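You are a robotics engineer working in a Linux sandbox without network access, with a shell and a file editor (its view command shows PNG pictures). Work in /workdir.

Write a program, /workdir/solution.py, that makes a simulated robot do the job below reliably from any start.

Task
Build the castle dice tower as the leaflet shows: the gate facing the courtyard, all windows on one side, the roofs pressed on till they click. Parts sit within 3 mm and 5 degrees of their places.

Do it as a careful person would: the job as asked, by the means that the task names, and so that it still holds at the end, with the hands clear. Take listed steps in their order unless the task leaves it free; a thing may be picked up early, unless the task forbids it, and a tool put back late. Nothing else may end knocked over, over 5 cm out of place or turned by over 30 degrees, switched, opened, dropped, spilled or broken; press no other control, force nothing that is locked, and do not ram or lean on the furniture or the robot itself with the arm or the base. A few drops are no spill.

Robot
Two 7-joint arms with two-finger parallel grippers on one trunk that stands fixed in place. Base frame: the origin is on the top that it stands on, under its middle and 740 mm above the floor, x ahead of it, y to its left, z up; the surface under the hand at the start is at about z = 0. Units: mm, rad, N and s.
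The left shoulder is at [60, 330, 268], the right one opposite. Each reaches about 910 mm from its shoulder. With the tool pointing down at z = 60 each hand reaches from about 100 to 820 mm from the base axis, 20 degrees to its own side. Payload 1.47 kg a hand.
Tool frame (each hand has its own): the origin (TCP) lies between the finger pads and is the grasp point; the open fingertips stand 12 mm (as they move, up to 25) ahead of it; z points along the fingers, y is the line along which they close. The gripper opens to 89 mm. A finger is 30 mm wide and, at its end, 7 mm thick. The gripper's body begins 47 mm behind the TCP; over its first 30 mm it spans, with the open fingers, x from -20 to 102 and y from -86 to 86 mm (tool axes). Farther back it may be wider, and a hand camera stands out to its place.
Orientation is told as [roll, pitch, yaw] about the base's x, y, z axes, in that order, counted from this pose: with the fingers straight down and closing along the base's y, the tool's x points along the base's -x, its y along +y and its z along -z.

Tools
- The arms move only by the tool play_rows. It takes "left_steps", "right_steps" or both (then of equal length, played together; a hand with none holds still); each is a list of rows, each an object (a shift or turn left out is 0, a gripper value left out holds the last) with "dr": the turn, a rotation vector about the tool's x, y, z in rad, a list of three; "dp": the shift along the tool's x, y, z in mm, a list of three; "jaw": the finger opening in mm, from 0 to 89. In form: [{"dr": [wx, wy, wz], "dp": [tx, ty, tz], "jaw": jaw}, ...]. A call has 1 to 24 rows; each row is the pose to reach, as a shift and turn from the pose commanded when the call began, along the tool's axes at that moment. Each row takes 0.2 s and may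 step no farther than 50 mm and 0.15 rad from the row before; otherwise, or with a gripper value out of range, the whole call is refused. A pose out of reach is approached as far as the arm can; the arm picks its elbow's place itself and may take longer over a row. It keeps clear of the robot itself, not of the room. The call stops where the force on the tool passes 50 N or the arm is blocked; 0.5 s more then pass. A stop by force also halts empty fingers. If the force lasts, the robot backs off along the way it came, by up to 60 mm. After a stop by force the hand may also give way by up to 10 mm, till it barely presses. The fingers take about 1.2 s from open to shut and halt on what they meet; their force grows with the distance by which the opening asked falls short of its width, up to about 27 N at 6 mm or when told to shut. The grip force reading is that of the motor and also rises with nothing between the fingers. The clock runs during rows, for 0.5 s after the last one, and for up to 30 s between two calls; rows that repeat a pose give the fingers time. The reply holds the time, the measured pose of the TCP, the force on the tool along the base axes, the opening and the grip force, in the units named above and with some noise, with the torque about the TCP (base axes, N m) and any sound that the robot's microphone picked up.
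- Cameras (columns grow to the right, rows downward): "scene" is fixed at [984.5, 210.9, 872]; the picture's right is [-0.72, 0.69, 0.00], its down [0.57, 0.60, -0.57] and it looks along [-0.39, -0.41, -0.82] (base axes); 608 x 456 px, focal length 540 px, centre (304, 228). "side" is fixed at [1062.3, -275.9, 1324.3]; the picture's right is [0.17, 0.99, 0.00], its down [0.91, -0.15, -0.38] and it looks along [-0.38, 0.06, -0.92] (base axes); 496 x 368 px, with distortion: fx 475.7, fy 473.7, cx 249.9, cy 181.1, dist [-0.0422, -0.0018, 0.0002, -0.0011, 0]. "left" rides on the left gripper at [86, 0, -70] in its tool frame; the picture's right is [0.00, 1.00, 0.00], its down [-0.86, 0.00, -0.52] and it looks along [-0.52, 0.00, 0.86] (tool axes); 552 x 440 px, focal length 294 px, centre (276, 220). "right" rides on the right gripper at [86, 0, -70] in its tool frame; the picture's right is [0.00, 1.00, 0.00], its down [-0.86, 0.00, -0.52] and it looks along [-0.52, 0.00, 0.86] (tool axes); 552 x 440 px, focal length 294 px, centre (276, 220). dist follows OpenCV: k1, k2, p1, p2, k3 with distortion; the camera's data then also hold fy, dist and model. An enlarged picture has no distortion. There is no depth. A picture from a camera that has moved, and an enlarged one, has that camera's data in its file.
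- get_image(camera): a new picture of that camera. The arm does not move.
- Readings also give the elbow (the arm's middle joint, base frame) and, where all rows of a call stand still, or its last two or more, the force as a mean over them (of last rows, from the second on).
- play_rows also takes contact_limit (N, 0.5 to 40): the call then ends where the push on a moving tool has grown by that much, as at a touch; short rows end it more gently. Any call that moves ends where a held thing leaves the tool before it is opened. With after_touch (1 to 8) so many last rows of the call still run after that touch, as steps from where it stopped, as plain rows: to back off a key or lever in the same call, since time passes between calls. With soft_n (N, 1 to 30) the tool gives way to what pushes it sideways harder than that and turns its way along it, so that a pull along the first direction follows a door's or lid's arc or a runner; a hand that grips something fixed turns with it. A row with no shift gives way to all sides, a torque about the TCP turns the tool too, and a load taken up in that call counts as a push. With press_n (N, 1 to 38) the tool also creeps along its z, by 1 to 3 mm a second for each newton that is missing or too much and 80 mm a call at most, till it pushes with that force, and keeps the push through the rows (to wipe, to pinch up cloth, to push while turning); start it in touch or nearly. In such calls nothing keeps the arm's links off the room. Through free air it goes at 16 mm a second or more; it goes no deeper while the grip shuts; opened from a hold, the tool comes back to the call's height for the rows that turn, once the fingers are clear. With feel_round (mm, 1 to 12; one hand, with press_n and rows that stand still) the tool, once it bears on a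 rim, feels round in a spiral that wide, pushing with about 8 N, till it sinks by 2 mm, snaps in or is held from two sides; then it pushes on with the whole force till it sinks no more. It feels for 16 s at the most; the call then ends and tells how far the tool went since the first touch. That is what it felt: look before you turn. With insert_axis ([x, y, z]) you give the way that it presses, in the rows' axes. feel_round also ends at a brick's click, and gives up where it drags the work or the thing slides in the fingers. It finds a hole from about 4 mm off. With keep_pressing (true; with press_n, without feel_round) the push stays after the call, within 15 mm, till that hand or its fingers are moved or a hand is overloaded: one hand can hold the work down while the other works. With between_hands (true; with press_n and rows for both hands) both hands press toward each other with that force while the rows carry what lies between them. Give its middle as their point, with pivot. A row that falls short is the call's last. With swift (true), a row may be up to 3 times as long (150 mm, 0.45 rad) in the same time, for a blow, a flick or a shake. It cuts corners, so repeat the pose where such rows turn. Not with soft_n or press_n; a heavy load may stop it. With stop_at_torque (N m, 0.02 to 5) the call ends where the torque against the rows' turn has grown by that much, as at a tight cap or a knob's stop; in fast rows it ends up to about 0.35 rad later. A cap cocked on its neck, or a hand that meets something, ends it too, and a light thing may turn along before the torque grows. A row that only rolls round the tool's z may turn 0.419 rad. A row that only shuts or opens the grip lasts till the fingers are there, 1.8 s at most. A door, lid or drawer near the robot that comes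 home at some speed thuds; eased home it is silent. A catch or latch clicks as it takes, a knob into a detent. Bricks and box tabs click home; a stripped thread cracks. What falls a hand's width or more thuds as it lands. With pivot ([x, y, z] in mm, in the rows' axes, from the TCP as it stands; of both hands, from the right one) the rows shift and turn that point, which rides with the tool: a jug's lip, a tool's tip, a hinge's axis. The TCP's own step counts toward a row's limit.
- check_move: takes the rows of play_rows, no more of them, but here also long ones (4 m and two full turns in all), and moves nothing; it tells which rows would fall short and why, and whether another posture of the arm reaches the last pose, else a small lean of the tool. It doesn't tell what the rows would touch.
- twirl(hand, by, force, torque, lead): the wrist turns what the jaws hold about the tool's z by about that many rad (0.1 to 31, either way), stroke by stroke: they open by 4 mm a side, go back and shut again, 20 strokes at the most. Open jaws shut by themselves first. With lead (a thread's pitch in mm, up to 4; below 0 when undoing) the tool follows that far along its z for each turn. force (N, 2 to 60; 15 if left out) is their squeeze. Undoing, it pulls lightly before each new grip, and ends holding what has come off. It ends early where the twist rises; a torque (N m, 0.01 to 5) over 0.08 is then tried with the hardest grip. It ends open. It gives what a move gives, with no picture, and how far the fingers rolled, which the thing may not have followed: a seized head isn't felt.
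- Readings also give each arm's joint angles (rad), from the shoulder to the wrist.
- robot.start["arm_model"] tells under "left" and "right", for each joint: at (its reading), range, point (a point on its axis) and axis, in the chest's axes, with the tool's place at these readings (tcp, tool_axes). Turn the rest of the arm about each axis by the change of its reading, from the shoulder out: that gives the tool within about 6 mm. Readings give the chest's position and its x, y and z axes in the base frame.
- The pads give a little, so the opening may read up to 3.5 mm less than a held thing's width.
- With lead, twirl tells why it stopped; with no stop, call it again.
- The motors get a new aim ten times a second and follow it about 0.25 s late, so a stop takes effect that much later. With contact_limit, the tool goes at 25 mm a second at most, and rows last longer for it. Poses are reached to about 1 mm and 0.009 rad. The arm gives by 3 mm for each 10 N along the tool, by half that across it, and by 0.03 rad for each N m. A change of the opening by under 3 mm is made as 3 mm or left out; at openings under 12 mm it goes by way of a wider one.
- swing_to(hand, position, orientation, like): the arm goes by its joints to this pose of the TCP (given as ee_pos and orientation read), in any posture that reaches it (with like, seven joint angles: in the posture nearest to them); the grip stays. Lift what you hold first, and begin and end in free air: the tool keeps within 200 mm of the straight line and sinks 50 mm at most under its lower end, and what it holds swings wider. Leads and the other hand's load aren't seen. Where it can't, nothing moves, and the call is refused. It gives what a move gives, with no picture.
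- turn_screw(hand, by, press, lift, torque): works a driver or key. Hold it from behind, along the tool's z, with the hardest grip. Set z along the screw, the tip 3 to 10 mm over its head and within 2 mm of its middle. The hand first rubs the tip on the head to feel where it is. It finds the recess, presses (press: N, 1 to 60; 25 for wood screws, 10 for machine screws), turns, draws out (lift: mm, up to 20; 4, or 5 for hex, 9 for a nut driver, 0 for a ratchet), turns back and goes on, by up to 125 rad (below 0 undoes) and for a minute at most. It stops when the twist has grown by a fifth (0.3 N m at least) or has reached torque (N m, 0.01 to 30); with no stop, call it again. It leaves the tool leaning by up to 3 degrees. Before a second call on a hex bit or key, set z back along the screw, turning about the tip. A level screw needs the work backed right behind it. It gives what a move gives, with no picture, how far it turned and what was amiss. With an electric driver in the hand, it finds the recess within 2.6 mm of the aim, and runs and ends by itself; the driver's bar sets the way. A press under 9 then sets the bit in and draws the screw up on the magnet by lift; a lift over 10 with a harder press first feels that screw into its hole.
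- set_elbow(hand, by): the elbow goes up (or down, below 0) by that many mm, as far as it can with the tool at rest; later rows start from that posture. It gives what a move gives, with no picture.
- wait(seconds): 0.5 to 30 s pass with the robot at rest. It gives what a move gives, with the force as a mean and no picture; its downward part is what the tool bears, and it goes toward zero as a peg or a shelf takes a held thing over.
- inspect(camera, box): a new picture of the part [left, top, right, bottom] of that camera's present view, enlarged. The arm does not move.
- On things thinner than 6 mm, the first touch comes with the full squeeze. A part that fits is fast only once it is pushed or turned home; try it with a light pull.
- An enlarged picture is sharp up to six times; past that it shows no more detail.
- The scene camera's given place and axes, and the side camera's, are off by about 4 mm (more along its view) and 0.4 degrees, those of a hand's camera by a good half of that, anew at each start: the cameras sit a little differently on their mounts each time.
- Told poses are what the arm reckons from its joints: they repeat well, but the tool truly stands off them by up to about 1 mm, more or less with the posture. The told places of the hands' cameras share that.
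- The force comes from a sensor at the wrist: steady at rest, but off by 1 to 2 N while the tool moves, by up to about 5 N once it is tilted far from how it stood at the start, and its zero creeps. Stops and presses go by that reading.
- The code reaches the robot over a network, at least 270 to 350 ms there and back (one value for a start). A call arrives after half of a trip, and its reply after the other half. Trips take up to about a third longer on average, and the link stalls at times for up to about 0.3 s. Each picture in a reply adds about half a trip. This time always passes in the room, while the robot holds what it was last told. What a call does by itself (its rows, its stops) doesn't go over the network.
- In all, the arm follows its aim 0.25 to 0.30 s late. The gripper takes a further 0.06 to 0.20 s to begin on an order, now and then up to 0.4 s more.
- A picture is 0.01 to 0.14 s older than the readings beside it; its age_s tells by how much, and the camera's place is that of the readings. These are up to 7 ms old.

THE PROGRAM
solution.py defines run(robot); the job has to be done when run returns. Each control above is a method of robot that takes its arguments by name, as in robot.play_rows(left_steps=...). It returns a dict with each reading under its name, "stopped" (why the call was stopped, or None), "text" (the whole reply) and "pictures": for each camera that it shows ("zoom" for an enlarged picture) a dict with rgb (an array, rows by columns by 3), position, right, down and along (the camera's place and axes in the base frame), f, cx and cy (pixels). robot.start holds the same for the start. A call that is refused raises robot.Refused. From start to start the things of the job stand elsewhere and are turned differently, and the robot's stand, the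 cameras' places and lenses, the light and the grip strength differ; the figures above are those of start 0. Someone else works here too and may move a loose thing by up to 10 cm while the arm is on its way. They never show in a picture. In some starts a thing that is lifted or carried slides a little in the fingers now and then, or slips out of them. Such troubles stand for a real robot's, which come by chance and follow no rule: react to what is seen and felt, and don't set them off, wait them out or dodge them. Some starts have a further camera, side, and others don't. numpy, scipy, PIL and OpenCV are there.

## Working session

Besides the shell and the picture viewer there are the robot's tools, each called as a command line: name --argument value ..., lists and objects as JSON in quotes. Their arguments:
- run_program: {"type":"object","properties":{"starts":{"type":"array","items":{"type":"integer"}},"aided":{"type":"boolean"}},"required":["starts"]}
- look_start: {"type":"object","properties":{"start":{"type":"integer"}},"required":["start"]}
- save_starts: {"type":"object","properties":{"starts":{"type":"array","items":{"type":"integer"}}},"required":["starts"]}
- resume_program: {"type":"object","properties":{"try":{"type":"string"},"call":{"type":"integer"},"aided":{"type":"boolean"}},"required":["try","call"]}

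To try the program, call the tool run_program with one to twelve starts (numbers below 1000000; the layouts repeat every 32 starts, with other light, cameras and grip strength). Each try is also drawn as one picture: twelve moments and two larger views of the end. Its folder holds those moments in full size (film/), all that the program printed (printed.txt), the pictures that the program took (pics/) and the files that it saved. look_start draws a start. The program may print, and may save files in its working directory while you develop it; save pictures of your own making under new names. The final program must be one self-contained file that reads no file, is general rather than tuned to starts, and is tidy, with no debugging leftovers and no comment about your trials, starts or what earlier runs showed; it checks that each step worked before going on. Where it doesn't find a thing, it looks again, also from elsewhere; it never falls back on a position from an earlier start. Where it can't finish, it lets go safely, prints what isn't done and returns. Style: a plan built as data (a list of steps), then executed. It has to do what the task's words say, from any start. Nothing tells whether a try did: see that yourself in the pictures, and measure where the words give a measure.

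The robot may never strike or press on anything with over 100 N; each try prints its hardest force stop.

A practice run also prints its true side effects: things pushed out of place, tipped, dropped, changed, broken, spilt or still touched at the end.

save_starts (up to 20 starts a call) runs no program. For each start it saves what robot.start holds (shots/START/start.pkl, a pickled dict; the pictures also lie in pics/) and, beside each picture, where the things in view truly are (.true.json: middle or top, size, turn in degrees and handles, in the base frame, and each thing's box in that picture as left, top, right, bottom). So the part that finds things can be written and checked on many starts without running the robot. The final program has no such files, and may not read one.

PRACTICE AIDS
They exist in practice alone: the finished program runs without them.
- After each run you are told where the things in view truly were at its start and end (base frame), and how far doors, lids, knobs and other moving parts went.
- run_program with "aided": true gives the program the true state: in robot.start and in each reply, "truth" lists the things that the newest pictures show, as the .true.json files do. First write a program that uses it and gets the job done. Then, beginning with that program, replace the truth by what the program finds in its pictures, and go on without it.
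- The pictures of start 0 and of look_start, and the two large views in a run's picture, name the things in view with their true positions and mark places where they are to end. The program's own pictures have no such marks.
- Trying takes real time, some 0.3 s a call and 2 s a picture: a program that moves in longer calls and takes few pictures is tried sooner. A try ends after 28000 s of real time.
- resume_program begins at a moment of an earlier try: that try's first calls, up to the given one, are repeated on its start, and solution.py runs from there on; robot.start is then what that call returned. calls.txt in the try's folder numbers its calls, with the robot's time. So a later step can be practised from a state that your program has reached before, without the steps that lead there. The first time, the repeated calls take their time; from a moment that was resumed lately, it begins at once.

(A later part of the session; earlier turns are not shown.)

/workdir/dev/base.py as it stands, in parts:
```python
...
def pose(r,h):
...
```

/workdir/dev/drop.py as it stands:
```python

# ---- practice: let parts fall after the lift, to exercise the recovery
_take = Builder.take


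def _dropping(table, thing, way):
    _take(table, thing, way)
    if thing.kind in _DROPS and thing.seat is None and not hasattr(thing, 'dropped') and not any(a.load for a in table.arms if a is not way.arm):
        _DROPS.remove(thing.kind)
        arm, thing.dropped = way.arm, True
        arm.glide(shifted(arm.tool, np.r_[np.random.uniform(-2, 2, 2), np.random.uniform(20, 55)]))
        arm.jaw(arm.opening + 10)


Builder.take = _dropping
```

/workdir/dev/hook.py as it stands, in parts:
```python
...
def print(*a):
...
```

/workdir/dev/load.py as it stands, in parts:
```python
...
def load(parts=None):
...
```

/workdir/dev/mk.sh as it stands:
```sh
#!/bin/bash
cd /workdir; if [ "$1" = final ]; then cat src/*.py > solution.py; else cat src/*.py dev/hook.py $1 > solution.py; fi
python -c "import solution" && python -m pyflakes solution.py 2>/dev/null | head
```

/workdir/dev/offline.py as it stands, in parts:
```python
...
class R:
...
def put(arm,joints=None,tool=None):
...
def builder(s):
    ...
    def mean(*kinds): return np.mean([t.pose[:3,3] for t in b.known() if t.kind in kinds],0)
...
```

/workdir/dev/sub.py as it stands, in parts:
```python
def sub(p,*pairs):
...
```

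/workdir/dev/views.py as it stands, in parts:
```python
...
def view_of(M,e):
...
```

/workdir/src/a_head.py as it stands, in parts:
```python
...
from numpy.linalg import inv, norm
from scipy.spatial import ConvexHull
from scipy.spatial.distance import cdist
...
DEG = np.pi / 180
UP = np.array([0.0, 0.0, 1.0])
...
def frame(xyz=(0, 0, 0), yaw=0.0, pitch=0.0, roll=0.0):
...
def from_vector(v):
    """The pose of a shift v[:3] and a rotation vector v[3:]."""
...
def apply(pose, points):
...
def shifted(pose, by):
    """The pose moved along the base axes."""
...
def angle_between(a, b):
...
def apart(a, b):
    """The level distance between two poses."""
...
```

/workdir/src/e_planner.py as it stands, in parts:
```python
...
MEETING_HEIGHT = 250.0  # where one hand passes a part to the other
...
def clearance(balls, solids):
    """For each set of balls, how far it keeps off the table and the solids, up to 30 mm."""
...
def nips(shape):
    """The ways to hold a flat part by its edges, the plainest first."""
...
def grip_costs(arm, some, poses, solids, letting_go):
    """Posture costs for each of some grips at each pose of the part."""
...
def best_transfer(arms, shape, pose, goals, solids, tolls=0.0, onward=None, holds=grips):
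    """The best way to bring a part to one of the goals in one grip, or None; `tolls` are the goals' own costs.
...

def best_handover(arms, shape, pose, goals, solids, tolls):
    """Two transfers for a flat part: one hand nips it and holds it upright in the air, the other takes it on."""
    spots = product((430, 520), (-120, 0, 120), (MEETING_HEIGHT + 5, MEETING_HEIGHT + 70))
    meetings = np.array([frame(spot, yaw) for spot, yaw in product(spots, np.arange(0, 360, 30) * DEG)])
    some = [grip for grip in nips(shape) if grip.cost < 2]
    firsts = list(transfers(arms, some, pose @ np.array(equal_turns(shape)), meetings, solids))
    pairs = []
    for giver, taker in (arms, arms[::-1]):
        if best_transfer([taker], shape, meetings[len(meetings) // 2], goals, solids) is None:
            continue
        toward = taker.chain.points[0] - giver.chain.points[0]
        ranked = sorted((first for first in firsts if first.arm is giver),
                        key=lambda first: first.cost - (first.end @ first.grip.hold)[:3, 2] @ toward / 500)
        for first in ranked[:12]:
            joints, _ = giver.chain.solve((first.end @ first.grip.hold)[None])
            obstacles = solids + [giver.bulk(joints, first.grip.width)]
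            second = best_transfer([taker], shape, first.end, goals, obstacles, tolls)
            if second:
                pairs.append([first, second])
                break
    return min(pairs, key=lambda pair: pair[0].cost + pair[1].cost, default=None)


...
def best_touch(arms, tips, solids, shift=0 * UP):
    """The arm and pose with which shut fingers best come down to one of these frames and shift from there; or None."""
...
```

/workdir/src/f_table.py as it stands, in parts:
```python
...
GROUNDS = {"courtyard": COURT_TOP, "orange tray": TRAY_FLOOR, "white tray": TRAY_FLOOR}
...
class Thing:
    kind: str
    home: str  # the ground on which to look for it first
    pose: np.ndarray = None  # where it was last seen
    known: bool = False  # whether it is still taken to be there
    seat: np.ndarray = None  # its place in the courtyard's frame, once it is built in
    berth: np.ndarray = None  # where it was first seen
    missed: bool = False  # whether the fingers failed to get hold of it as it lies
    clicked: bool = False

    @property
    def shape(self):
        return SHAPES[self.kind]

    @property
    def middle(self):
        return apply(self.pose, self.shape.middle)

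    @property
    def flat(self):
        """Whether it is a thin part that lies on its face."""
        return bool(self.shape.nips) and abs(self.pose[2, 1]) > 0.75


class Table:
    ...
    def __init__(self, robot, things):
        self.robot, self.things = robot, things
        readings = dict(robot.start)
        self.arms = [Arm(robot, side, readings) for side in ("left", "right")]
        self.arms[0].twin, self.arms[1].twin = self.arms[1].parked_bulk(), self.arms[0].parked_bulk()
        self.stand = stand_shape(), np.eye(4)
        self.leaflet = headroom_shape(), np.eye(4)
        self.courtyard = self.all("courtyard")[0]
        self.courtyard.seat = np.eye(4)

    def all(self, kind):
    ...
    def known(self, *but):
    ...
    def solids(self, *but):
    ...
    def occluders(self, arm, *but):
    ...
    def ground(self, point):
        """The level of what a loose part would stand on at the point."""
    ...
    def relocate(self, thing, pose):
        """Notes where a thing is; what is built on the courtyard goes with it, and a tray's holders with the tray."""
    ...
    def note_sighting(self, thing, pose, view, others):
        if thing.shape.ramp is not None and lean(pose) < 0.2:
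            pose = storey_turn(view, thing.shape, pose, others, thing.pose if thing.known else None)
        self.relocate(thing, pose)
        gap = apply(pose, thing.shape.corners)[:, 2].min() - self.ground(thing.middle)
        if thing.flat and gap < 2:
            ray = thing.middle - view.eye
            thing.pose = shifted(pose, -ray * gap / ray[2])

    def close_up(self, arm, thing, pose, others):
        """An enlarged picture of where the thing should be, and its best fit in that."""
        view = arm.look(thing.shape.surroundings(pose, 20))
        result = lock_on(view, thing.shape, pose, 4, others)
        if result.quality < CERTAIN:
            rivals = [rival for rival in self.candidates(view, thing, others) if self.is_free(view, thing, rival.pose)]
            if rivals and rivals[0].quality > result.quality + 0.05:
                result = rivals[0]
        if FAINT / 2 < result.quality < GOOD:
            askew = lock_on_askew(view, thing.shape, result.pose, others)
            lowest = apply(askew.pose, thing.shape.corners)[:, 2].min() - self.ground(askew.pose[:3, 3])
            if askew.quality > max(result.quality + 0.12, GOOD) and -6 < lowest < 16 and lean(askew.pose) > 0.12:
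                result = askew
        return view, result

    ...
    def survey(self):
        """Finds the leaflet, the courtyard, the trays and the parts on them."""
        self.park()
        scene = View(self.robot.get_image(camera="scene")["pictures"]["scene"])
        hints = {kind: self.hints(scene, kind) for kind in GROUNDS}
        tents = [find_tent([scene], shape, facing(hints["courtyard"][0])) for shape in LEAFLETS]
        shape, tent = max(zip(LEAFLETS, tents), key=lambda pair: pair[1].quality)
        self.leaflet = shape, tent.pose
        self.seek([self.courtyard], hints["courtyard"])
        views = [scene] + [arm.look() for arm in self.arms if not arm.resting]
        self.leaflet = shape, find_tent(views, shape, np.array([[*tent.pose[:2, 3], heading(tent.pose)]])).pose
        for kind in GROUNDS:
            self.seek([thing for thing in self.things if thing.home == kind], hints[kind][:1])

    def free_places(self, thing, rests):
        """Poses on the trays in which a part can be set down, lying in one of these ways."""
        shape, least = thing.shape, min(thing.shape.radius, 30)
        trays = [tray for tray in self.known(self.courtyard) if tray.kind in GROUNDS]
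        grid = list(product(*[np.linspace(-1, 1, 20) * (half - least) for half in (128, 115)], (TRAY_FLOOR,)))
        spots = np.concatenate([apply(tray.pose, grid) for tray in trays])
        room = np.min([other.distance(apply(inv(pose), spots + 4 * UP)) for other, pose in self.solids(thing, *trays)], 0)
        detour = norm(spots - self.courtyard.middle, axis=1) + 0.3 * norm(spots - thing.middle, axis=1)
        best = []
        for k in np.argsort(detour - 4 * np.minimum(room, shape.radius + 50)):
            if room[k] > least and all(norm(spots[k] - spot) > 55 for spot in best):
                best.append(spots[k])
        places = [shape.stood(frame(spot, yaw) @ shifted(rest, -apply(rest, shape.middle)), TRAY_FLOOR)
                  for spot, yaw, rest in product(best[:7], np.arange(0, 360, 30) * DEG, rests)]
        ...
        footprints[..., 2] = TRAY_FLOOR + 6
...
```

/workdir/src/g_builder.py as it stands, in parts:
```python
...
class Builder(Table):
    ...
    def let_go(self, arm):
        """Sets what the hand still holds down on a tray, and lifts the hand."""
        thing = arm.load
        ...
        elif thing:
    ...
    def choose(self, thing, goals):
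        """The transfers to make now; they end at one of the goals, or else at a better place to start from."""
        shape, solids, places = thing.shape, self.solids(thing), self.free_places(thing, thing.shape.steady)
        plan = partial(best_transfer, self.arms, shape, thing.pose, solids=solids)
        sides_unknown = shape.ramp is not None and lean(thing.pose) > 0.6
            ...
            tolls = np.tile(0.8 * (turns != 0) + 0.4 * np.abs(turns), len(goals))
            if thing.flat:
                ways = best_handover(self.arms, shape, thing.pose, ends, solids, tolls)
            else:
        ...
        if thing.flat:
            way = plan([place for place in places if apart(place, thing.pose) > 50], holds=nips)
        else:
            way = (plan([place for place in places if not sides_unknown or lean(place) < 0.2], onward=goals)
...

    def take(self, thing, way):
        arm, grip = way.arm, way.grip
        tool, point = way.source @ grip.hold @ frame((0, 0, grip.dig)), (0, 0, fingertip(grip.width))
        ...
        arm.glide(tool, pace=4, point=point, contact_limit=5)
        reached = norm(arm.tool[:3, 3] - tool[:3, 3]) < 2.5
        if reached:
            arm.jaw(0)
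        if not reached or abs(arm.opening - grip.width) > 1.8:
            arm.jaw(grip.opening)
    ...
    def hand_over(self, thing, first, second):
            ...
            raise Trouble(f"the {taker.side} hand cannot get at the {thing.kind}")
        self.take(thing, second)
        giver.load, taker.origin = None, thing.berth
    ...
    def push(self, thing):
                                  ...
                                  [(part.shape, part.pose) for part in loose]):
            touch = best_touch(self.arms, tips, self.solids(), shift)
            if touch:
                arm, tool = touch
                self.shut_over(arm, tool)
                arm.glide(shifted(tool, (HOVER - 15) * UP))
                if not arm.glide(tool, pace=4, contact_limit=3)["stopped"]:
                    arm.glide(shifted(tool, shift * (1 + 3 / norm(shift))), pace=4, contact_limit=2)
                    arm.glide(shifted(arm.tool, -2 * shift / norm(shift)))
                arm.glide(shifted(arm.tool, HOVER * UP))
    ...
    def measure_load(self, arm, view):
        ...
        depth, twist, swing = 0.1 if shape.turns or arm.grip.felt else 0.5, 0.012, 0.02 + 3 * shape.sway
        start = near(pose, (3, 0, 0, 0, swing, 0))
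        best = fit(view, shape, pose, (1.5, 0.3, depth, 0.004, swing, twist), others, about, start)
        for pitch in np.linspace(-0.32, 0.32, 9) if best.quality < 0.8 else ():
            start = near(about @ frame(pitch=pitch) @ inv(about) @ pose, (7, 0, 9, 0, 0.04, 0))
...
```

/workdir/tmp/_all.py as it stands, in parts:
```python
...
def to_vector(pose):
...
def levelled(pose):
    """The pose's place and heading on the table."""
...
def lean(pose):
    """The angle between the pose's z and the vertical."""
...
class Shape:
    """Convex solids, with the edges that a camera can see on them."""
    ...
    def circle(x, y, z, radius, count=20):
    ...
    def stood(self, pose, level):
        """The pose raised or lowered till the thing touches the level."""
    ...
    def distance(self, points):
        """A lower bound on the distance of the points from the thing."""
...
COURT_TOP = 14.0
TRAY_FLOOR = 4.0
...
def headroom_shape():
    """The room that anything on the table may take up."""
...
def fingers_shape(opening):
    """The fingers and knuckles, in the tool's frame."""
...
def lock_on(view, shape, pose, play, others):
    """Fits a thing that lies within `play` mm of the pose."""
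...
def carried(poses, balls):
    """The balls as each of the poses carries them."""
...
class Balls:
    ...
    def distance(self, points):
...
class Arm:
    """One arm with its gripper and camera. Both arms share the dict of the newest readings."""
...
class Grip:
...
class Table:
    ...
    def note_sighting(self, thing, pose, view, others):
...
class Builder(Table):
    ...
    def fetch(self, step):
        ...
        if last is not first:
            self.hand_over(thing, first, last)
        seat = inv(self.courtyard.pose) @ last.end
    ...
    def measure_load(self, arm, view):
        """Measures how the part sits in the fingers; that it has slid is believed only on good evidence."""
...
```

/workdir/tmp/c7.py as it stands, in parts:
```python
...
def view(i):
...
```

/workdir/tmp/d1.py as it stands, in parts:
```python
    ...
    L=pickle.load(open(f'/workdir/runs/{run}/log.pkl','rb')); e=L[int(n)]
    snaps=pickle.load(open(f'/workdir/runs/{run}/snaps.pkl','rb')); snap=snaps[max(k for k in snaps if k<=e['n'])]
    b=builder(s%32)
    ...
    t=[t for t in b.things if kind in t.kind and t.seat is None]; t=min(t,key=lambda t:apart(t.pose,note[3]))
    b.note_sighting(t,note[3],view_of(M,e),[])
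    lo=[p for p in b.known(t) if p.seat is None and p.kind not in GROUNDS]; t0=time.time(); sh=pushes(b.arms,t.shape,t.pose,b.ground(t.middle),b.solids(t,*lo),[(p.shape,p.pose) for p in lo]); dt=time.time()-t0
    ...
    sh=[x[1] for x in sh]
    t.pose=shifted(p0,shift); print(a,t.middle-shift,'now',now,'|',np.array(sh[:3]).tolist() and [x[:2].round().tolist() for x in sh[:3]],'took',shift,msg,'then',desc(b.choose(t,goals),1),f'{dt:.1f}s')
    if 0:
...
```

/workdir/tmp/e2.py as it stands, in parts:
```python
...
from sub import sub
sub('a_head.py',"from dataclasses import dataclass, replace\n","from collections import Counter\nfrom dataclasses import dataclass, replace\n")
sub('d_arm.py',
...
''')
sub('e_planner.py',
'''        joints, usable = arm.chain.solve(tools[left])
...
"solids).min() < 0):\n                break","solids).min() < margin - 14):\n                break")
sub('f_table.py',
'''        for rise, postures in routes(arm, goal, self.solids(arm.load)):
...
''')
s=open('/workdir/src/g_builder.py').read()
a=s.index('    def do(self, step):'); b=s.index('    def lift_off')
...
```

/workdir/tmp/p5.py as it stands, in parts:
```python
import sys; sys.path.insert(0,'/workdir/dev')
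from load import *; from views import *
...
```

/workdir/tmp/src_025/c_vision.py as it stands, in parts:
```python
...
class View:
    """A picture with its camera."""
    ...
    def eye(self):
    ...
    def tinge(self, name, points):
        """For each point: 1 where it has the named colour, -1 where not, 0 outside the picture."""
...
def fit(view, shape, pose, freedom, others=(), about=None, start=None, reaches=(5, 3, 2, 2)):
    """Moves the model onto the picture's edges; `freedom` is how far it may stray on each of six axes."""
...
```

View /workdir/runs/028_start2/film/02_80s.png

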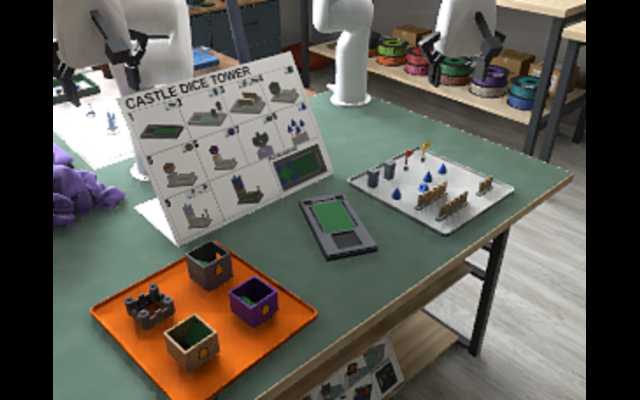

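```bash
cd /workdir && cp -r src tmp/src_028 && cat > tmp/e.py <<'E'
import sys; sys.path.insert(0,'/workdir/dev')
from sub import sub
sub('a_head.py','from scipy.spatial import ConvexHull','from scipy.optimize import linprog\nfrom scipy.spatial import ConvexHull')
sub('f_table.py',
'''    missed: bool = False  # whether the fingers failed to get hold of it as it lies
''','''    missed: bool = False  # whether the fingers failed to get hold of it as it lies
    pushed: tuple = ()  # the directions in which it was pushed without moving
''',
'''        self.relocate(thing, pose)
        gap = apply(pose, thing.shape.corners)[:, 2].min() - self.ground(thing.middle)
        if thing.flat and gap < 2:
            ray = thing.middle - view.eye
            thing.pose = shifted(pose, -ray * gap / ray[2])
''','''        before = thing.pose
        self.relocate(thing, pose)
        if thing.flat:
            thing.pose = self.bedded(thing, view.eye)
        if before is not None and apart(before, thing.pose) > 6:
            thing.missed, thing.pushed = False, ()

    def bedded(self, thing, eye):
        """A flat part's pose, moved along the line of sight and tilted till it rests on the ground, rims and holders."""
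        points = apply(thing.pose, np.concatenate([np.linspace(a, b, 30) for a, b in thing.shape.edges]))
        levels = np.arange(1, COURT_TOP + 1)
        probes = points[:, None] * (1, 1, 0) + np.outer(levels - 1.1, UP)
        beds = self.solids(*[part for part in self.things if part.kind not in GROUNDS])
        inside = np.min([shape.distance(apply(inv(pose), probes)) for shape, pose in beds], 0) < -1
        lifts = np.maximum((inside * levels).max(1), self.ground(thing.middle)) - points[:, 2]
        slope_x, slope_y, rise = 0, 0, self.ground(thing.middle) - points[:, 2].min()
        if lifts.max() > rise + 3:
            plane = np.c_[(points - thing.middle)[:, :2], np.ones(len(points))]
            slope_x, slope_y, rise = linprog((0, 0, 1), -plane, -lifts, bounds=(None, None)).x
        elif rise < -2:
            return thing.pose
        ray = thing.middle - eye
        tilt = from_vector(np.r_[thing.middle + ray * rise / ray[2], np.arctan([slope_y, -slope_x, 0])])
        return tilt @ shifted(thing.pose, -thing.middle)
''',
'''        scene = View(self.robot.get_image(camera="scene")["pictures"]["scene"])
''','''        self.scene = scene = View(self.robot.get_image(camera="scene")["pictures"]["scene"])
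''',
'''        self.leaflet = headroom_shape(), np.eye(4)
''','''        self.leaflet = headroom_shape(), np.eye(4)
        self.scene = View(robot.start["pictures"]["scene"])
''')
s=open('/workdir/src/f_table.py').read()
i=s.index('    def free_places')
s=s[:i]+'''    def free_spots(self, thing, spots, solids):
        """A few of the spots that have room for the part, roomy and handy ones first."""
        room = np.min([other.distance(apply(inv(pose), spots + 4 * UP)) for other, pose in solids], 0)
        detour = norm(spots - self.courtyard.middle, axis=1) + 0.3 * norm(spots - thing.middle, axis=1)
        best = []
        for k in np.argsort(detour - 4 * np.minimum(room, thing.shape.radius + 50)):
            if room[k] > min(thing.shape.radius, 30) and all(norm(spots[k] - spot) > 55 for spot in best):
                best.append(spots[k])
        return best[:7]

    def free_places(self, thing, rests):
        """Poses in which a part can be set down, lying in one of these ways: on a tray, a fallen part also on the mat."""
        shape = thing.shape
        trays = [tray for tray in self.known(self.courtyard) if tray.kind in GROUNDS]
        grid = product(*[np.linspace(-1, 1, 20) * (half - min(shape.radius, 30)) for half in (128, 115)], (TRAY_FLOOR,))
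        grid = np.array(list(grid))
        spots = self.free_spots(thing, np.concatenate([apply(tray.pose, grid) for tray in trays]), self.solids(thing, *trays))
        if apart(thing.pose, thing.berth) > 10 or angle_between(thing.pose, thing.berth) > 0.5:
            grid = np.array(list(product(range(300, 700, 15), range(-500, 500, 15), (0,))))
            patch = np.concatenate([Shape.circle(0, 0, 0, share * shape.radius + 10) for share in (0.3, 1)])
            bare = self.scene.tinge("mat", grid[:, None] + patch).mean(1) > 0.7
            spots += self.free_spots(thing, grid[bare], self.solids(thing))
        poses = [frame(yaw=yaw) @ shifted(rest, -apply(rest, shape.middle))
                 for yaw, rest in product(np.arange(0, 360, 30) * DEG, rests)]
        places = np.reshape([shape.stood(shifted(pose, spot), spot[2]) for spot, pose in product(spots, poses)], (-1, 4, 4))
        footprints = carried(places, np.c_[shape.wires, np.full(len(shape.wires), 6)])
        footprints[..., 2] = TRAY_FLOOR + 6
        return list(places[clearance(footprints, self.solids(thing)) > 0])
'''
open('/workdir/src/f_table.py','w').write(s)
sub('e_planner.py',
'''def best_handover(arms, shape, pose, goals, solids, tolls):''','''def partners(arms, shape, goals, solids):
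    """The pairs of a giver and a taker in which the taker can bring the part on to one of the goals."""
    meeting = frame((520, -120, MEETING_HEIGHT + 5))
    return [(giver, taker) for giver, taker in (arms, arms[::-1]) if best_transfer([taker], shape, meeting, goals, solids)]


def nip_costs(arms, shape, poses, solids):
    """How awkward it is to nip a flat part in each of the poses, with room left for a second hand."""
    some = [grip for grip in nips(shape) if grip.cost < 2]
    return np.min([np.full(len(poses), np.inf)]
                  + [grip_costs(arm, some, poses, solids, letting_go=False).min(0) for arm in arms], axis=0)


def best_handover(arms, shape, pose, goals, solids, tolls):''',
'''    for giver, taker in (arms, arms[::-1]):
        if best_transfer([taker], shape, meetings[len(meetings) // 2], goals, solids) is None:
            continue
''','''    for giver, taker in partners(arms, shape, goals, solids):
''')
sub('g_builder.py',
'''            way = plan([place for place in places if apart(place, thing.pose) > 50], holds=nips)
''','''            givers = [giver for giver, _ in partners(self.arms, shape, ends, solids)]
            way = plan(places, tolls=nip_costs(givers, shape, places, solids), holds=nips)
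''',
'''        shape, solids, places = thing.shape, self.solids(thing), self.free_places(thing, thing.shape.steady)
''','''        shape, solids = thing.shape, self.solids(thing)
''',
'''        if thing.flat:
            givers''','''        places = self.free_places(thing, shape.steady)
        if thing.flat:
            places = [place for place in places if apart(place, thing.pose) > 50]
            givers''',
'''        reached = norm(arm.tool[:3, 3] - tool[:3, 3]) < 2.5
''','''        reached = norm(arm.tool[:3, 3] - tool[:3, 3]) < max(2.5, grip.dig + 1.5)
''',
'''            touch = best_touch(self.arms, tips, self.solids(), shift)
            if touch:
                arm, tool = touch
''','''            ahead = shift / norm(shift)
            touch = all(ahead @ earlier < 0.7 for earlier in thing.pushed) and best_touch(self.arms, tips, self.solids(), shift)
            if touch:
                arm, tool = touch
                thing.pushed += (ahead,)
''',
'''shifted(tool, shift * (1 + 3 / norm(shift)))''','shifted(tool, shift + 3 * ahead)',
'''-2 * shift / norm(shift)''','-2 * ahead',
'''        start = near(pose, (3, 0, 0, 0, swing, 0))
        best = fit(view, shape, pose, (1.5, 0.3, depth, 0.004, swing, twist), others, about, start)
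''','''        roll = 0.2 if arm.grip.dig and shape.period else 0.004
        start = near(pose, (3, 0, 0, roll * (roll > 0.1), swing, 0))
        best = fit(view, shape, pose, (1.5, 0.3, depth, roll, swing, twist), others, about, start)
''',
'"""Sets what the hand still holds down on a tray, and lifts the hand."""','"""Sets down what the hand still holds, and lifts the hand."""')
E
python tmp/e.py && dev/mk.sh && sed -n '/^def best_start/,/^def fit/p' src/c_vision.py; cat dev/views.py | head -30; cat tmp/p5.py
```

```text
def best_start(view, shape, pose, ranges, others=(), about=None):
    """Tries a grid of motions (half ranges for the six axes) and gives the pose that best meets edges."""
    about = level_frame(shape, pose) if about is None else about
    points, pixels, normals = view.edge_points(shape, pose, others, spacing=8.0)
    if len(points) < 8:
        return pose
    gain = view.sensitivity(points, normals, about)
    ranges = np.array(ranges, float)
    travel = ranges * np.sqrt((gain ** 2).mean(0))
    step = max(1.5, (np.prod(2 * travel[ranges > 0] + 1) / 9000) ** (1 / np.count_nonzero(ranges)))
    grid = np.array(list(product(*[np.linspace(-r, r, 2 * int(np.ceil(t / step)) + 1)
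                                   for r, t in zip(ranges, travel)])))
    moves = grid @ gain.T
    reach = int(np.abs(moves).max()) + 2
    offsets, slope = view.steepness(pixels, normals, reach, shape.colour)
    slope = cv2.dilate(slope / (slope + 0.4), np.ones((1, 2 * int(step) - 1)))
    columns = np.round((moves - offsets[0]) * 2).astype(int)
    scores = slope[np.arange(len(points)), columns] @ fair_shares(normals)
    scores -= 0.02 * norm(grid / np.maximum(ranges, 1e-9), axis=1)
    return about @ from_vector(grid[scores.argmax()]) @ inv(about) @ pose


def fit(view, shape, pose, freedom, others=(), about=None, start=None, reaches=(5, 3, 2, 2)):
import pickle,cv2,numpy as np
def view_of(M,e):
    return M.View(dict(f=e['f'],cx=e['cx'],cy=e['cy'],rgb=cv2.imdecode(e['png'],1)),e['pose'],e['mat'])
KIND={'courtyard':'courtyard','gatehouse':'gatehouse','beige':'beige storey','purple':'purple storey','crown':'crown','long':'long rampart','short':'short rampart','pillar':'pillar','red':'red pennant','yellow':'yellow pennant','roof':'roof'}
def kind_of(t): return [v for k,v in KIND.items() if k in t['name'].split()][0]
def true_pose(M,t):
    k=kind_of(t); sh=M.SHAPES[k]; yaw=np.radians(t['yaw'])
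    if k=='short rampart': yaw+=np.pi/2
    rot=M.frame(yaw=yaw)
    if t['tilt']>20: rot=M.frame(yaw=yaw)@M.frame(pitch=np.radians(t['tilt']))
    return M.shifted(rot,np.array(t['centre'])-M.apply(rot,sh.middle))
import sys; sys.path.insert(0,'/workdir/dev')
from load import *; from views import *
M=load(); globals().update({k:v for k,v in vars(M).items() if not k.startswith('__')})
np.set_printoptions(precision=1,suppress=True,linewidth=200)
for a in sys.argv[1:]:
    r,ii=a.split(':'); L=pickle.load(open(f'/workdir/runs/{r}/log.pkl','rb'))
    for i in map(int,ii.split(',')):
        e=L[i]; v=view_of(M,e)
        fits=[f for f in e['fits'] if f[0]!='note']
        who,k,p0,p1,q=fits[0]; sh=SHAPES[k]
        oth=[(SHAPES[kk],p) for kk,p,_,_ in e['things'] if not (kk==k and apart(p,p0)<25)]+[(fingers_shape(round(e['opening'])),e['tool'])]
        d=lambda p,q:f'q{q:.2f} mid{apply(p,sh.middle)} n{p[:3,1]*np.sign(p[2,1])/DEG}'
        t=time.time(); f=lock_on_askew(v,sh,p1,oth)
        print(r,i,k,'first',d(p1,q),'| was',d(fits[-1][3],fits[-1][4]),'| now',d(f.pose,f.quality),f'{time.time()-t:.1f}s')
```

```bash
cd /workdir && cat > tmp/b1.py <<'E'
import sys; sys.path.insert(0,'/workdir/dev')
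from offline import *
import glob
for f in sorted(glob.glob('/workdir/runs/02[578]_*/log.pkl')):
    run=f.split('/')[-2]; s=int(run.split('start')[1]); L=pickle.load(open(f,'rb')); snaps=pickle.load(open(f.replace('log.pkl','snaps.pkl'),'rb'))
    b=builder(s%32)
    for i,e in enumerate(L):
        for note in [x for x in e['fits'] if x[0]=='note' and 'rampart' in x[1] and abs(x[2][2,1])>.75 and e['who']=='sight']:
            snap=snaps[max(k for k in snaps if k<=e['n'])]
            for t,d in zip(b.things,snap['things']): vars(t).update(d)
            for t in b.things:
                if 'tray' in t.kind: t.pose=levelled(t.pose)
            t=min([t for t in b.things if t.kind==note[1] and t.seat is None],key=lambda t:apart(t.pose,note[3])); v=view_of(M,e)
            t0=time.time(); b.note_sighting(t,note[2],v,[]); dt=time.time()-t0
            oth=[(fingers_shape(round(e['opening'])),e['tool'])]
            q=lambda p:lock_on(v,t.shape,p,1,oth).quality
            d=lambda p:f'q{q(p):.2f} mid{apply(p,t.shape.middle)} n{p[:2,1]*np.sign(p[2,1])/DEG}'
            if angle_between(note[2],t.pose)>0.01 or lean(t.pose@frame(roll=np.pi/2))%np.pi>0.1 and abs(t.pose[2,1])<0.995: print(run,i,t.kind[:5],'fit',d(note[2]),'| bed',d(t.pose),f'{dt:.1f}s')
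E
OMP_NUM_THREADS=1 python tmp/b1.py
```

```text
025_start2 43 short fit q0.77 mid[656.91 187.89   9.56] n[16.56 -0.59] | bed q0.42 mid[658.3  189.94  14.01] n[16.56 -0.59] 0.0s
025_start2 44 short fit q0.80 mid[657.   188.8   11.92] n[11.67  1.39] | bed q0.80 mid[657.11 188.74  12.08] n[11.67  1.39] 0.0s
025_start2 50 short fit q0.77 mid[656.85 187.9    9.8 ] n[16.53 -0.61] | bed q0.42 mid[658.17 189.87  13.99] n[16.53 -0.61] 0.0s
025_start2 51 short fit q0.72 mid[657.84 188.52  10.71] n[15.93 -0.64] | bed q0.72 mid[656.99 189.43  13.73] n[15.93 -0.64] 0.0s
025_start2 56 short fit q0.75 mid[656.94 187.8    9.57] n[16.46 -0.58] | bed q0.42 mid[658.37 189.96  13.97] n[16.46 -0.58] 0.0s
025_start2 57 short fit q0.81 mid[656.93 189.02  11.78] n[11.6  1.3] | bed q0.81 mid[657.12 188.92  12.03] n[11.6  1.3] 0.0s
025_start2 63 short fit q0.75 mid[657.09 187.84   9.59] n[16.35 -0.53] | bed q0.43 mid[658.48 190.    13.92] n[16.35 -0.53] 0.0s
025_start2 64 short fit q0.71 mid[657.69 188.34  10.44] n[15.78 -0.6 ] | bed q0.72 mid[656.77 189.32  13.67] n[15.78 -0.6 ] 0.0s
025_start2 71 short fit q0.75 mid[656.96 187.74   9.69] n[16.42 -0.52] | bed q0.38 mid[658.38 189.86  13.95] n[16.42 -0.52] 0.0s
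025_start2 72 short fit q0.80 mid[657.19 188.81  11.81] n[11.6   1.28] | bed q0.80 mid[657.36 188.73  12.03] n[11.6   1.28] 0.0s
025_start2 78 short fit q0.74 mid[656.96 187.73   9.56] n[16.54 -0.5 ] | bed q0.44 mid[658.35 189.81  14.02] n[16.54 -0.5 ] 0.0s
025_start2 79 short fit q0.71 mid[657.66 188.52  10.59] n[15.96 -0.48] | bed q0.64 mid[656.76 189.47  13.78] n[15.96 -0.48] 0.0s
025_start3 28 short fit q0.86 mid[647.52 186.81   8.64] n[1.88 1.63] | bed q0.50 mid[647.63 187.23   9.42] n[2.74 6.96] 0.0s
025_start3 41 long  fit q0.81 mid[651.04  27.28  11.33] n[-0.31  0.22] | bed q0.59 mid[650.93  27.16  10.84] n[ 1.23 -5.54] 0.1s
025_start36 40 short fit q0.75 mid[639.76 138.96   9.86] n[ -0.8 -19.1] | bed q0.73 mid[640.99 139.04  12.32] n[ -0.8 -19.1] 0.0s
025_start36 46 short fit q0.79 mid[666.03 135.68   7.39] n[12.55  2.04] | bed q0.56 mid[668.96 135.79  11.93] n[12.55  2.04] 0.0s
025_start36 49 short fit q0.82 mid[667.09 136.01   8.75] n[11.34  0.12] | bed q0.83 mid[668.48 136.04  10.91] n[11.34  0.12] 0.0s
025_start36 50 short fit q0.81 mid[666.42 136.23   8.38] n[11.44  0.37] | bed q0.80 mid[668.6  136.25  11.03] n[11.44  0.37] 0.0s
025_start36 74 long  fit q0.79 mid[633.27  63.12  12.11] n[ 0.11 -0.01] | bed q0.51 mid[633.25  65.01   9.85] n[-9.74  0.57] 0.1s
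025_start36 87 long  fit q0.89 mid[633.95  62.61  12.24] n[ 2.85 -0.97] | bed q0.61 mid[633.86  63.39   9.96] n[-9.61  0.71] 0.1s
028_start14 53 long  fit q0.65 mid[351.96 190.07   7.97] n[-7.4  -8.58] | bed q0.68 mid[353.51 188.89  10.36] n[-7.4  -8.58] 0.1s
028_start14 54 long  fit q0.78 mid[352.42 190.43   8.05] n[-7.4  -8.54] | bed q0.78 mid[353.72 189.08  10.38] n[-7.4  -8.54] 0.1s
028_start2 28 short fit q0.48 mid[636.69 149.69   6.44] n[ 0.02 -0.06] | bed q0.47 mid[636.58 151.34   9.34] n[-6.75 -2.54] 0.0s
028_start2 48 long  fit q0.76 mid[570.02 122.7    7.09] n[-10.99   1.26] | bed q0.73 mid[569.42 125.4   10.92] n[-10.99   1.26] 0.1s
028_start36 24 short fit q0.81 mid[660.44 176.85   8.93] n[17.87 -0.75] | bed q0.74 mid[660.4  175.09  11.92] n[17.87 -0.75] 0.0s
028_start36 25 short fit q0.81 mid[660.05 175.6   10.27] n[14.95 -0.09] | bed q0.81 mid[660.55 175.6   10.81] n[14.95 -0.09] 0.0s
028_start36 41 long  fit q0.88 mid[658.51  57.78  10.02] n[19.34  0.74] | bed q0.88 mid[658.52  60.1   12.7 ] n[19.34  0.74] 0.1s
028_start36 44 long  fit q0.87 mid[663.13  75.14   6.65] n[-0.01  0.07] | bed q0.87 mid[663.12  76.21  10.  ] n[9.38 0.83] 0.1s
028_start36 50 long  fit q0.86 mid[662.81  74.17   9.26] n[16.78  0.54] | bed q0.76 mid[662.74  75.94  11.34] n[16.78  0.54] 0.1s
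028_start36 54 long  fit q0.74 mid[666.55  90.59   8.36] n[9.16 0.14] | bed q0.74 mid[666.63  91.29   9.21] n[9.16 0.14] 0.1s
028_start39 35 short fit q0.71 mid[661.87 160.84  11.2 ] n[11.38 -1.63] | bed q0.71 mid[661.02 161.01  10.08] n[11.38 -1.63] 0.0s
028_start49 28 short fit q0.85 mid[639.87 171.63  11.56] n[-19.29   0.12] | bed q0.84 mid[640.2  171.57  12.62] n[-19.29   0.12] 0.0s
028_start9 21 short fit q0.78 mid[640.27 189.1   11.31] n[-0.9   0.23] | bed q0.84 mid[640.66 188.55  12.43] n[ 0. -0.] 0.0s
```

```bash
cd /workdir && cat > tmp/e.py <<'E'
import sys; sys.path.insert(0,'/workdir/dev')
from sub import sub
s=open('/workdir/src/f_table.py').read()
i=s.index('    def bedded'); j=s.index('    def close_up')
s=s[:i]+'''    def bedded(self, thing, view, others):
        """A flat part's pose, moved along the line of sight till it rests on the ground, or on a rim or holder."""
        def rested(slope_x, slope_y, rise):
            ray = middle - view.eye
            tilt = from_vector(np.r_[middle + ray * rise / ray[2], np.arctan([slope_y, -slope_x, 0])])
            return tilt @ shifted(thing.pose, -middle)

        shape, middle, ground = thing.shape, thing.middle, self.ground(thing.middle)
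        points = apply(thing.pose, np.concatenate([np.linspace(a, b, 30) for a, b in shape.edges]))
        gap = points[:, 2].min() - ground
        if gap > 2:
            return thing.pose
        levels = np.arange(1, COURT_TOP + 1)
        probes = points[:, None] * (1, 1, 0) + np.outer(levels - 1.1, UP)
        beds = self.solids(*[part for part in self.things if part.kind not in GROUNDS])
        inside = np.min([bed.distance(apply(inv(pose), probes)) for bed, pose in beds], 0) < -1
        lifts = np.maximum((inside * levels).max(1), ground) - points[:, 2]
        plain = rested(0, 0, -gap)
        if lifts.max() + gap < 3:
            return plain
        plane = np.c_[(points - middle)[:, :2], np.ones(len(points))]
        propped = rested(*linprog((0, 0, 1), -plane, -lifts, bounds=(None, None)).x)
        plain_fit, propped_fit = (lock_on(view, shape, pose, 1, others) for pose in (plain, propped))
        return propped if propped_fit.quality > plain_fit.quality - 0.05 else plain

'''+s[j:]
s=s.replace('self.bedded(thing, view.eye)','self.bedded(thing, view, others)')
open('/workdir/src/f_table.py','w').write(s)
E
python tmp/e.py && dev/mk.sh && sed -i "s/ and e\['who'\]=='sight'//; s/if angle_between(note\[2\],t.pose)>0.01 or .*: print/if angle_between(note[2],t.pose)>0.01: print/" tmp/b1.py && OMP_NUM_THREADS=1 python tmp/b1.py
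cat > tmp/b2.py <<'E'
import sys; sys.path.insert(0,'/workdir/dev')
from offline import *
import glob
for f in sorted(glob.glob('/workdir/runs/02[3578]_*/log.pkl')):
    run=f.split('/')[-2]; s=int(run.split('start')[1]); L=pickle.load(open(f,'rb'))
    b=builder(s%32)
    for i,e in enumerate(L):
        if e['who']!='hand_over': continue
        who,k,p0,p1,q=e['fits'][0]; v=view_of(M,e); arm=b.arms[0]; t=b.all(k)[0]
        put(arm,tool=e['tool']); Arm.tool=property(lambda a:e['tool']); arm.readings['left_opening']=e['opening']
        t.pose=p0; arm.load=t; arm.grip=Grip(inv(p0)@e['tool'],round(e['opening']),5,0,3.0); b.occluders=lambda *a:[(fingers_shape(round(e['opening'])),e['tool'])]
        b.measure_load(arm,v); d=lambda p:to_vector(inv(e['tool'])@p@inv(p0)@e['tool'])[3:]/DEG
        print(run,i,k[:5],f'was q{q:.2f}',d(p1),apply(p1,t.shape.middle)-apply(p0,t.shape.middle),'now',d(t.pose),t.middle-apply(p0,t.shape.middle),f'q{fit(v,t.shape,t.pose,[1e-4]*6,b.occluders()).quality:.2f}')
E
OMP_NUM_THREADS=1 python tmp/b2.py
```

```text
025_start2 42 short fit q0.66 mid[657.11 187.97   6.39] n[-0.05  0.04] | bed q0.63 mid[657.45 187.9    8.93] n[3.54 5.14] 0.3s
025_start2 49 short fit q0.65 mid[657.26 188.33   5.88] n[-0.09  0.02] | bed q0.62 mid[657.66 188.24   8.93] n[3.52 5.15] 0.3s
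025_start2 55 short fit q0.64 mid[656.81 187.96   6.22] n[-0.03 -0.03] | bed q0.64 mid[657.17 187.88   8.93] n[3.49 5.17] 0.3s
025_start2 70 short fit q0.69 mid[656.64 188.18   5.48] n[-0.08  0.04] | bed q0.66 mid[657.11 188.07   8.93] n[3.53 5.14] 0.3s
025_start2 77 short fit q0.68 mid[656.89 188.2    6.59] n[-0.05  0.02] | bed q0.63 mid[657.2  188.14   8.93] n[3.54 5.14] 0.3s
025_start3 39 long  fit q0.52 mid[576.07  49.78   5.79] n[ 0.   -0.03] | bed q0.48 mid[576.74  50.09  10.29] n[-11.07   0.96] 0.4s
025_start3 65 long  fit q0.89 mid[573.73  58.99   6.19] n[ 0.   -0.01] | bed q0.89 mid[574.1   59.26   9.86] n[-8.23  1.32] 0.2s
025_start3 69 long  fit q0.86 mid[575.01  60.44   6.14] n[ 0.   -0.01] | bed q0.81 mid[575.41  60.71   9.98] n[-7.93  1.46] 0.2s
025_start36 39 short fit q0.89 mid[639.29 139.52   6.3 ] n[ 0.01 -0.  ] | bed q0.82 mid[639.8  139.69   9.43] n[ 0.43 -9.95] 0.2s
025_start36 45 short fit q0.89 mid[667.2  136.41   6.45] n[ 0.01 -0.  ] | bed q0.89 mid[667.54 136.31   9.43] n[ 0.23 -9.95] 0.2s
025_start36 48 short fit q0.87 mid[667.2  136.55   6.42] n[ 0.01 -0.  ] | bed q0.93 mid[667.58 136.43   9.43] n[ 0.15 -9.96] 0.2s
025_start36 72 long  fit q0.61 mid[608.94  66.8    6.64] n[ 0.01 -0.02] | bed q0.63 mid[609.82  66.08   9.41] n[8.01 0.67] 0.3s
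028_start2 27 short fit q0.56 mid[636.27 149.18   6.53] n[ 0.01 -0.02] | bed q0.62 mid[636.74 149.24   9.32] n[-7.46 -1.99] 0.2s
028_start2 28 short fit q0.48 mid[636.69 149.69   6.44] n[ 0.02 -0.06] | bed q0.47 mid[636.58 151.34   9.34] n[-6.75 -2.54] 0.3s
028_start36 43 long  fit q0.86 mid[663.5   75.16   6.89] n[0.01 0.  ] | bed q0.86 mid[663.82  75.25  10.  ] n[9.38 0.82] 0.2s
028_start36 44 long  fit q0.87 mid[663.13  75.14   6.65] n[-0.01  0.07] | bed q0.87 mid[663.12  76.21  10.  ] n[9.38 0.83] 0.3s
028_start36 49 long  fit q0.72 mid[662.08  75.36   8.3 ] n[ 0.22 -0.17] | bed q0.79 mid[662.28  75.27   9.88] n[8.74 1.26] 0.3s
028_start36 56 long  fit q0.91 mid[666.28  91.05   6.92] n[ 0.02 -0.01] | bed q0.92 mid[666.63  90.92   9.67] n[9.4  0.51] 0.2s
028_start36 58 long  fit q0.90 mid[665.96  91.18   6.87] n[ 0.01 -0.01] | bed q0.91 mid[666.33  91.05   9.75] n[9.23 0.66] 0.2s
028_start36 60 long  fit q0.90 mid[666.11  90.73   6.92] n[ 0.01 -0.01] | bed q0.92 mid[666.47  90.61   9.75] n[9.23 0.68] 0.2s
028_start36 62 long  fit q0.90 mid[665.87  91.35   6.97] n[ 0.01 -0.01] | bed q0.91 mid[666.22  91.22   9.75] n[9.23 0.68] 0.2s
028_start36 64 long  fit q0.92 mid[666.03  91.27   6.91] n[ 0.02 -0.01] | bed q0.93 mid[666.39  91.15   9.75] n[9.23 0.67] 0.2s
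028_start36 66 long  fit q0.92 mid[666.06  90.95   6.87] n[ 0.02 -0.01] | bed q0.92 mid[666.42  90.83   9.75] n[9.23 0.67] 0.2s
028_start36 68 long  fit q0.90 mid[666.28  90.92   6.86] n[ 0.02 -0.01] | bed q0.87 mid[666.64  90.79   9.67] n[9.4  0.51] 0.2s
028_start39 26 short fit q0.65 mid[661.22 160.57   6.64] n[ 0.23 -0.05] | bed q0.67 mid[661.5  160.53   9.44] n[ 9.82 -1.89] 0.3s
023_start36 46 long  was q0.67 [ 0.04 -1.61  0.25] [ 0.11 -1.07 -0.11] now [-4.    0.74 -0.11] [-0.23  0.6  -0.85] q0.71
023_start36 62 long  was q0.78 [0.04 0.58 0.26] [ 0.44  0.31 -0.33] now [0.76 0.67 0.3 ] [ 0.43  0.39 -0.33] q0.79Traceback (most recent call last):
  File "/workdir/tmp/b2.py", line 6, in <module>
    b=builder(s%32)
  File "/workdir/dev/offline.py", line 22, in builder
    b.park()
    ~~~~~~^^
  File "/workdir/tmp/_all.py", line 1515, in park
    raise Trouble(f"the {arm.side} arm cannot get out of the way")
_all.Trouble: the left arm cannot get out of the way
```

```bash
cd /workdir && sed -i 's/    b=builder(s%32)/    Arm.tool=TOOL; b=builder(s%32)/; s/^import glob/import glob; TOOL=Arm.tool/' tmp/b2.py && OMP_NUM_THREADS=1 python tmp/b2.py
```

```text
023_start36 46 long  was q0.67 [ 0.04 -1.61  0.25] [ 0.11 -1.07 -0.11] now [-4.    0.74 -0.11] [-0.23  0.6  -0.85] q0.71
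023_start36 62 long  was q0.78 [0.04 0.58 0.26] [ 0.44  0.31 -0.33] now [0.76 0.67 0.3 ] [ 0.43  0.39 -0.33] q0.79
025_start3 31 short was q0.72 [-0.08  0.88 -0.  ] [ 0.1  -0.36 -0.48] now [-0.14  0.88 -0.06] [ 0.09 -0.36 -0.48] q0.71
025_start3 42 long  was q0.68 [-0.25 -0.22  0.33] [ 0.09 -0.1  -0.11] now [-3.03 -0.14  0.24] [ 0.25 -0.07 -0.13] q0.85
025_start36 53 short was q0.67 [0.1  1.69 0.5 ] [ 0.13 -0.21  0.16] now [-0.16  1.07  0.21] [-0.02 -1.09  0.99] q0.81
025_start36 88 long  was q0.74 [0.08 0.27 0.04] [ 0.44  0.07 -0.35] now [0.65 0.32 0.08] [ 0.44  0.12 -0.36] q0.72
025_start51 45 red p was q0.57 [-0.   -0.19  0.17] [-0.02 -0.06 -1.02] now [-0.   -0.19  0.17] [-0.02 -0.06 -1.02] q0.57
027_start3 6 long  was q0.58 [-0.05 -1.88  0.35] [-0.06 -1.32  0.07] now [ 1.78 -0.76  0.44] [ 0.01 -0.6  -0.28] q0.72
028_start14 55 long  was q0.71 [-0.06  0.77 -0.36] [-1.32 -0.57  0.1 ] now [-0.1   0.78 -0.37] [-1.32 -0.57  0.1 ] q0.71
028_start2 31 short was q0.53 [-0.23  2.34 -0.64] [-0.22 -0.2   0.1 ] now [-0.26  2.38 -0.63] [-0.39 -0.14  0.05] q0.75
028_start36 26 short was q0.70 [-0.03 -1.42 -0.1 ] [-0.01 -0.27 -0.3 ] now [-0.08 -1.41 -0.13] [-0.01 -0.27 -0.29] q0.70
028_start36 45 long  was q0.68 [-0.03 -1.76 -0.23] [ 0.58 -1.22 -0.06] now [ 1.28 -0.3   0.14] [ 0.94 -0.17 -0.48] q0.63
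028_start39 36 short was q0.60 [-0.53 -1.33  0.63] [ 0.09  0.09 -0.52] now [-1.87 -1.45 -0.32] [ 0.08  0.04 -0.45] q0.70
028_start49 29 short was q0.61 [-0.62  0.34 -1.05] [-0.25 -0.22  0.02] now [-1.05  0.36 -1.37] [-0.27 -0.21  0.  ] q0.67
028_start9 22 short was q0.75 [-0.41 -0.1   0.15] [ 0.26  0.2  -0.1 ] now [-0.73 -0.12 -0.07] [ 0.23  0.17 -0.07] q0.76
```

```bash
cd /workdir && cat > tmp/e.py <<'E'
import sys; sys.path.insert(0,'/workdir/dev')
from sub import sub
sub('g_builder.py',
'''        roll = 0.2 if arm.grip.dig and shape.period else 0.004
        start = near(pose, (3, 0, 0, roll * (roll > 0.1), swing, 0))
        best = fit(view, shape, pose, (1.5, 0.3, depth, roll, swing, twist), others, about, start)
''','''        start = near(pose, (3, 0, 0, 0, swing, 0))
        best = fit(view, shape, pose, (1.5, 0.3, depth, 0.004, swing, twist), others, about, start)
''',
'''    def take(self, thing, way):
''','''    def take(self, thing, way, wider=1.8):
        """Comes down on the part and shuts the fingers; they may stand so much wider than the part is."""
''',
'''abs(arm.opening - grip.width) > 1.8:''','''not -1.8 <= arm.opening - grip.width <= wider:''',
'''self.take(thing, second)''','self.take(thing, second, wider=7)')
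E
python tmp/e.py && sed -i 's/def _dropping(table, thing, way):/def _dropping(table, thing, way, **k):/; s/    _take(table, thing, way)/    _take(table, thing, way, **k)/' dev/drop.py tmp/xa.py tmp/xb.py && dev/mk.sh && sed -i 's/b.note_sighting(t,note\[3\],view_of(M,e),\[\])/b.note_sighting(t,note[2],view_of(M,e),[])/' tmp/d1.py && python - <<'E'
import pickle
L=pickle.load(open('/workdir/runs/028_start2/log.pkl','rb'))
print([i for i,e in enumerate(L) if any(f[0]=='note' and 'long' in f[1] for f in e['fits'])])
E
OMP_NUM_THREADS=1 python tmp/d1.py 028_start36:56:long 028_start36:58:long 028_start36:50:long 028_start36:44:long 028_start2:63:long 028_start2:57:long 028_start2:36:long 028_start2:48:long
```

```text
[6, 7, 34, 36, 41, 47, 48, 50, 53, 56, 57, 61, 64, 67, 70, 73, 76, 79, 82]
028_start36:56:long [666.63  90.92   9.67] now l c2.1 t9>90+r c0.3 t0>0 | [[-0.0, 75.0], [-6.0, -29.0], [-4.0, -14.0]] took [-0.21 75.    0.  ] #0 left z12 tilt 0 3s then l c1.8 t9>90+r c0.3 t0>0 2.2s
028_start36:58:long [666.33  91.05   9.75] now l c1.9 t9>90+r c0.3 t0>0 | [[-0.0, 75.0], [-6.0, -29.0], [-4.0, -14.0]] took [-0.14 75.    0.  ] #0 left z12 tilt 0 3s then l c1.8 t9>90+r c0.3 t0>0 2.2s
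028_start36:50:long [662.74  75.94  11.34] now NONE | [[-1.0, 15.0], [-0.0, 15.0], [-1.0, 30.0]] took [-1.49 14.93  0.  ] #0 left z12 tilt 0 3s then NONE 1.8s
028_start36:44:long [663.12  76.21  10.  ] now l c0.9 t9>90+r c0.3 t0>0 | [[-2.0, 15.0], [-3.0, 15.0], [-1.0, 15.0]] took [-2.02 14.86  0.  ] #0 left z12 tilt 0 3s then l c0.8 t9>90+r c0.3 t0>0 2.2sTraceback (most recent call last):
  File "/workdir/tmp/d1.py", line 13, in <module>
    note=[f for f in e['fits'] if f[0]=='note' and kind in f[1]][-1]
         ~~~~~~~~~~~~~~~~~~~~~~~~~~~~~~~~~~~~~~~~~~~~~~~~~~~~~~~^^^^
IndexError: list index out of range
```

```bash
cd /workdir && OMP_NUM_THREADS=1 python tmp/d1.py 028_start2:64:long 028_start2:57:long 028_start2:41:long 028_start2:48:long; cat tmp/p4.py | head -40
```

```text
028_start2:64:long [ 577.55 -505.15    6.77] now r c3.2 t0>0 | [[-15.0, -0.0], [15.0, 0.0], [-15.0, -1.0]] took [-15.    -0.03   0.  ] #0 right z6 tilt 0 7s then r c2.9 t0>0 6.0s
028_start2:57:long [509.84  21.6    6.73] now r c3.1 t0>0 | [[-59.0, 11.0], [-15.0, -0.0], [-45.0, 5.0]] took [14.98 -0.68  0.  ] #107 left z6 tilt 0 12s then r c2.8 t0>0 6.3s
028_start2:41:long [581.89  51.19  12.99] now NONE | [[-1.0, 75.0], [4.0, 75.0], [10.0, 74.0]] took [ 4.36 74.87  0.  ] #1 left z12 tilt 0 3s then NONE 2.4s
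028_start2:48:long [569.42 125.4   10.92] now r c3.5 t11>0 | [[6.0, 29.0], [8.0, 29.0], [15.0, 0.0]] took [-0.72 29.99  0.  ] #44 left z12 tilt 0 8s then l c1.1 t11>90+r c0.3 t0>0 6.2s
import sys; sys.path.insert(0,'/workdir/dev')
from load import *; from views import *
M=load()
np.set_printoptions(precision=1,suppress=True,linewidth=200,floatmode='fixed',sign=' ')
for run in sorted(glob.glob('runs/02[34]_*')):
    try: L=pickle.load(open(run+'/log.pkl','rb'))
    except: continue
    s=int(run.split('start')[1]); T={kind_of(t):true_pose(M,t) for t in truth(s)}
    for i,e in enumerate(L):
        f=[f for f in e['fits'] if f[0]=='sight' and 'penn' in f[1]]
        if not f: continue
        k,p0,p1,q=f[0][1:]
        if k not in T or M.apart(T[k],p0)>10: continue
        v=view_of(M,e); oth=[(M.SHAPES[kk],p) for kk,p,_,_ in e['things'] if kk!=k]+[(M.fingers_shape(round(e['opening'])),e['tool'])]
        r=M.lock_on(v,M.SHAPES[k],p0,4,oth); d=lambda b:M.to_vector(M.inv(T[k])@b)*(1,1,1,57.3,57.3,57.3)
        a=M.lock_on_askew(v,M.SHAPES[k],r.pose,oth)
        print(run[5:],i,k[:3],'toward' if M.apply(M.inv(p0),v.eye)[0]>0 else 'away  ',f'old {q:.2f}',d(p1),f'new {r.quality:.2f}',d(r.pose),f'askew {a.quality:.2f}',d(a.pose))
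```

```bash
cd /workdir && dev/mk.sh tmp/xb.py
```

```text
(no output)
```

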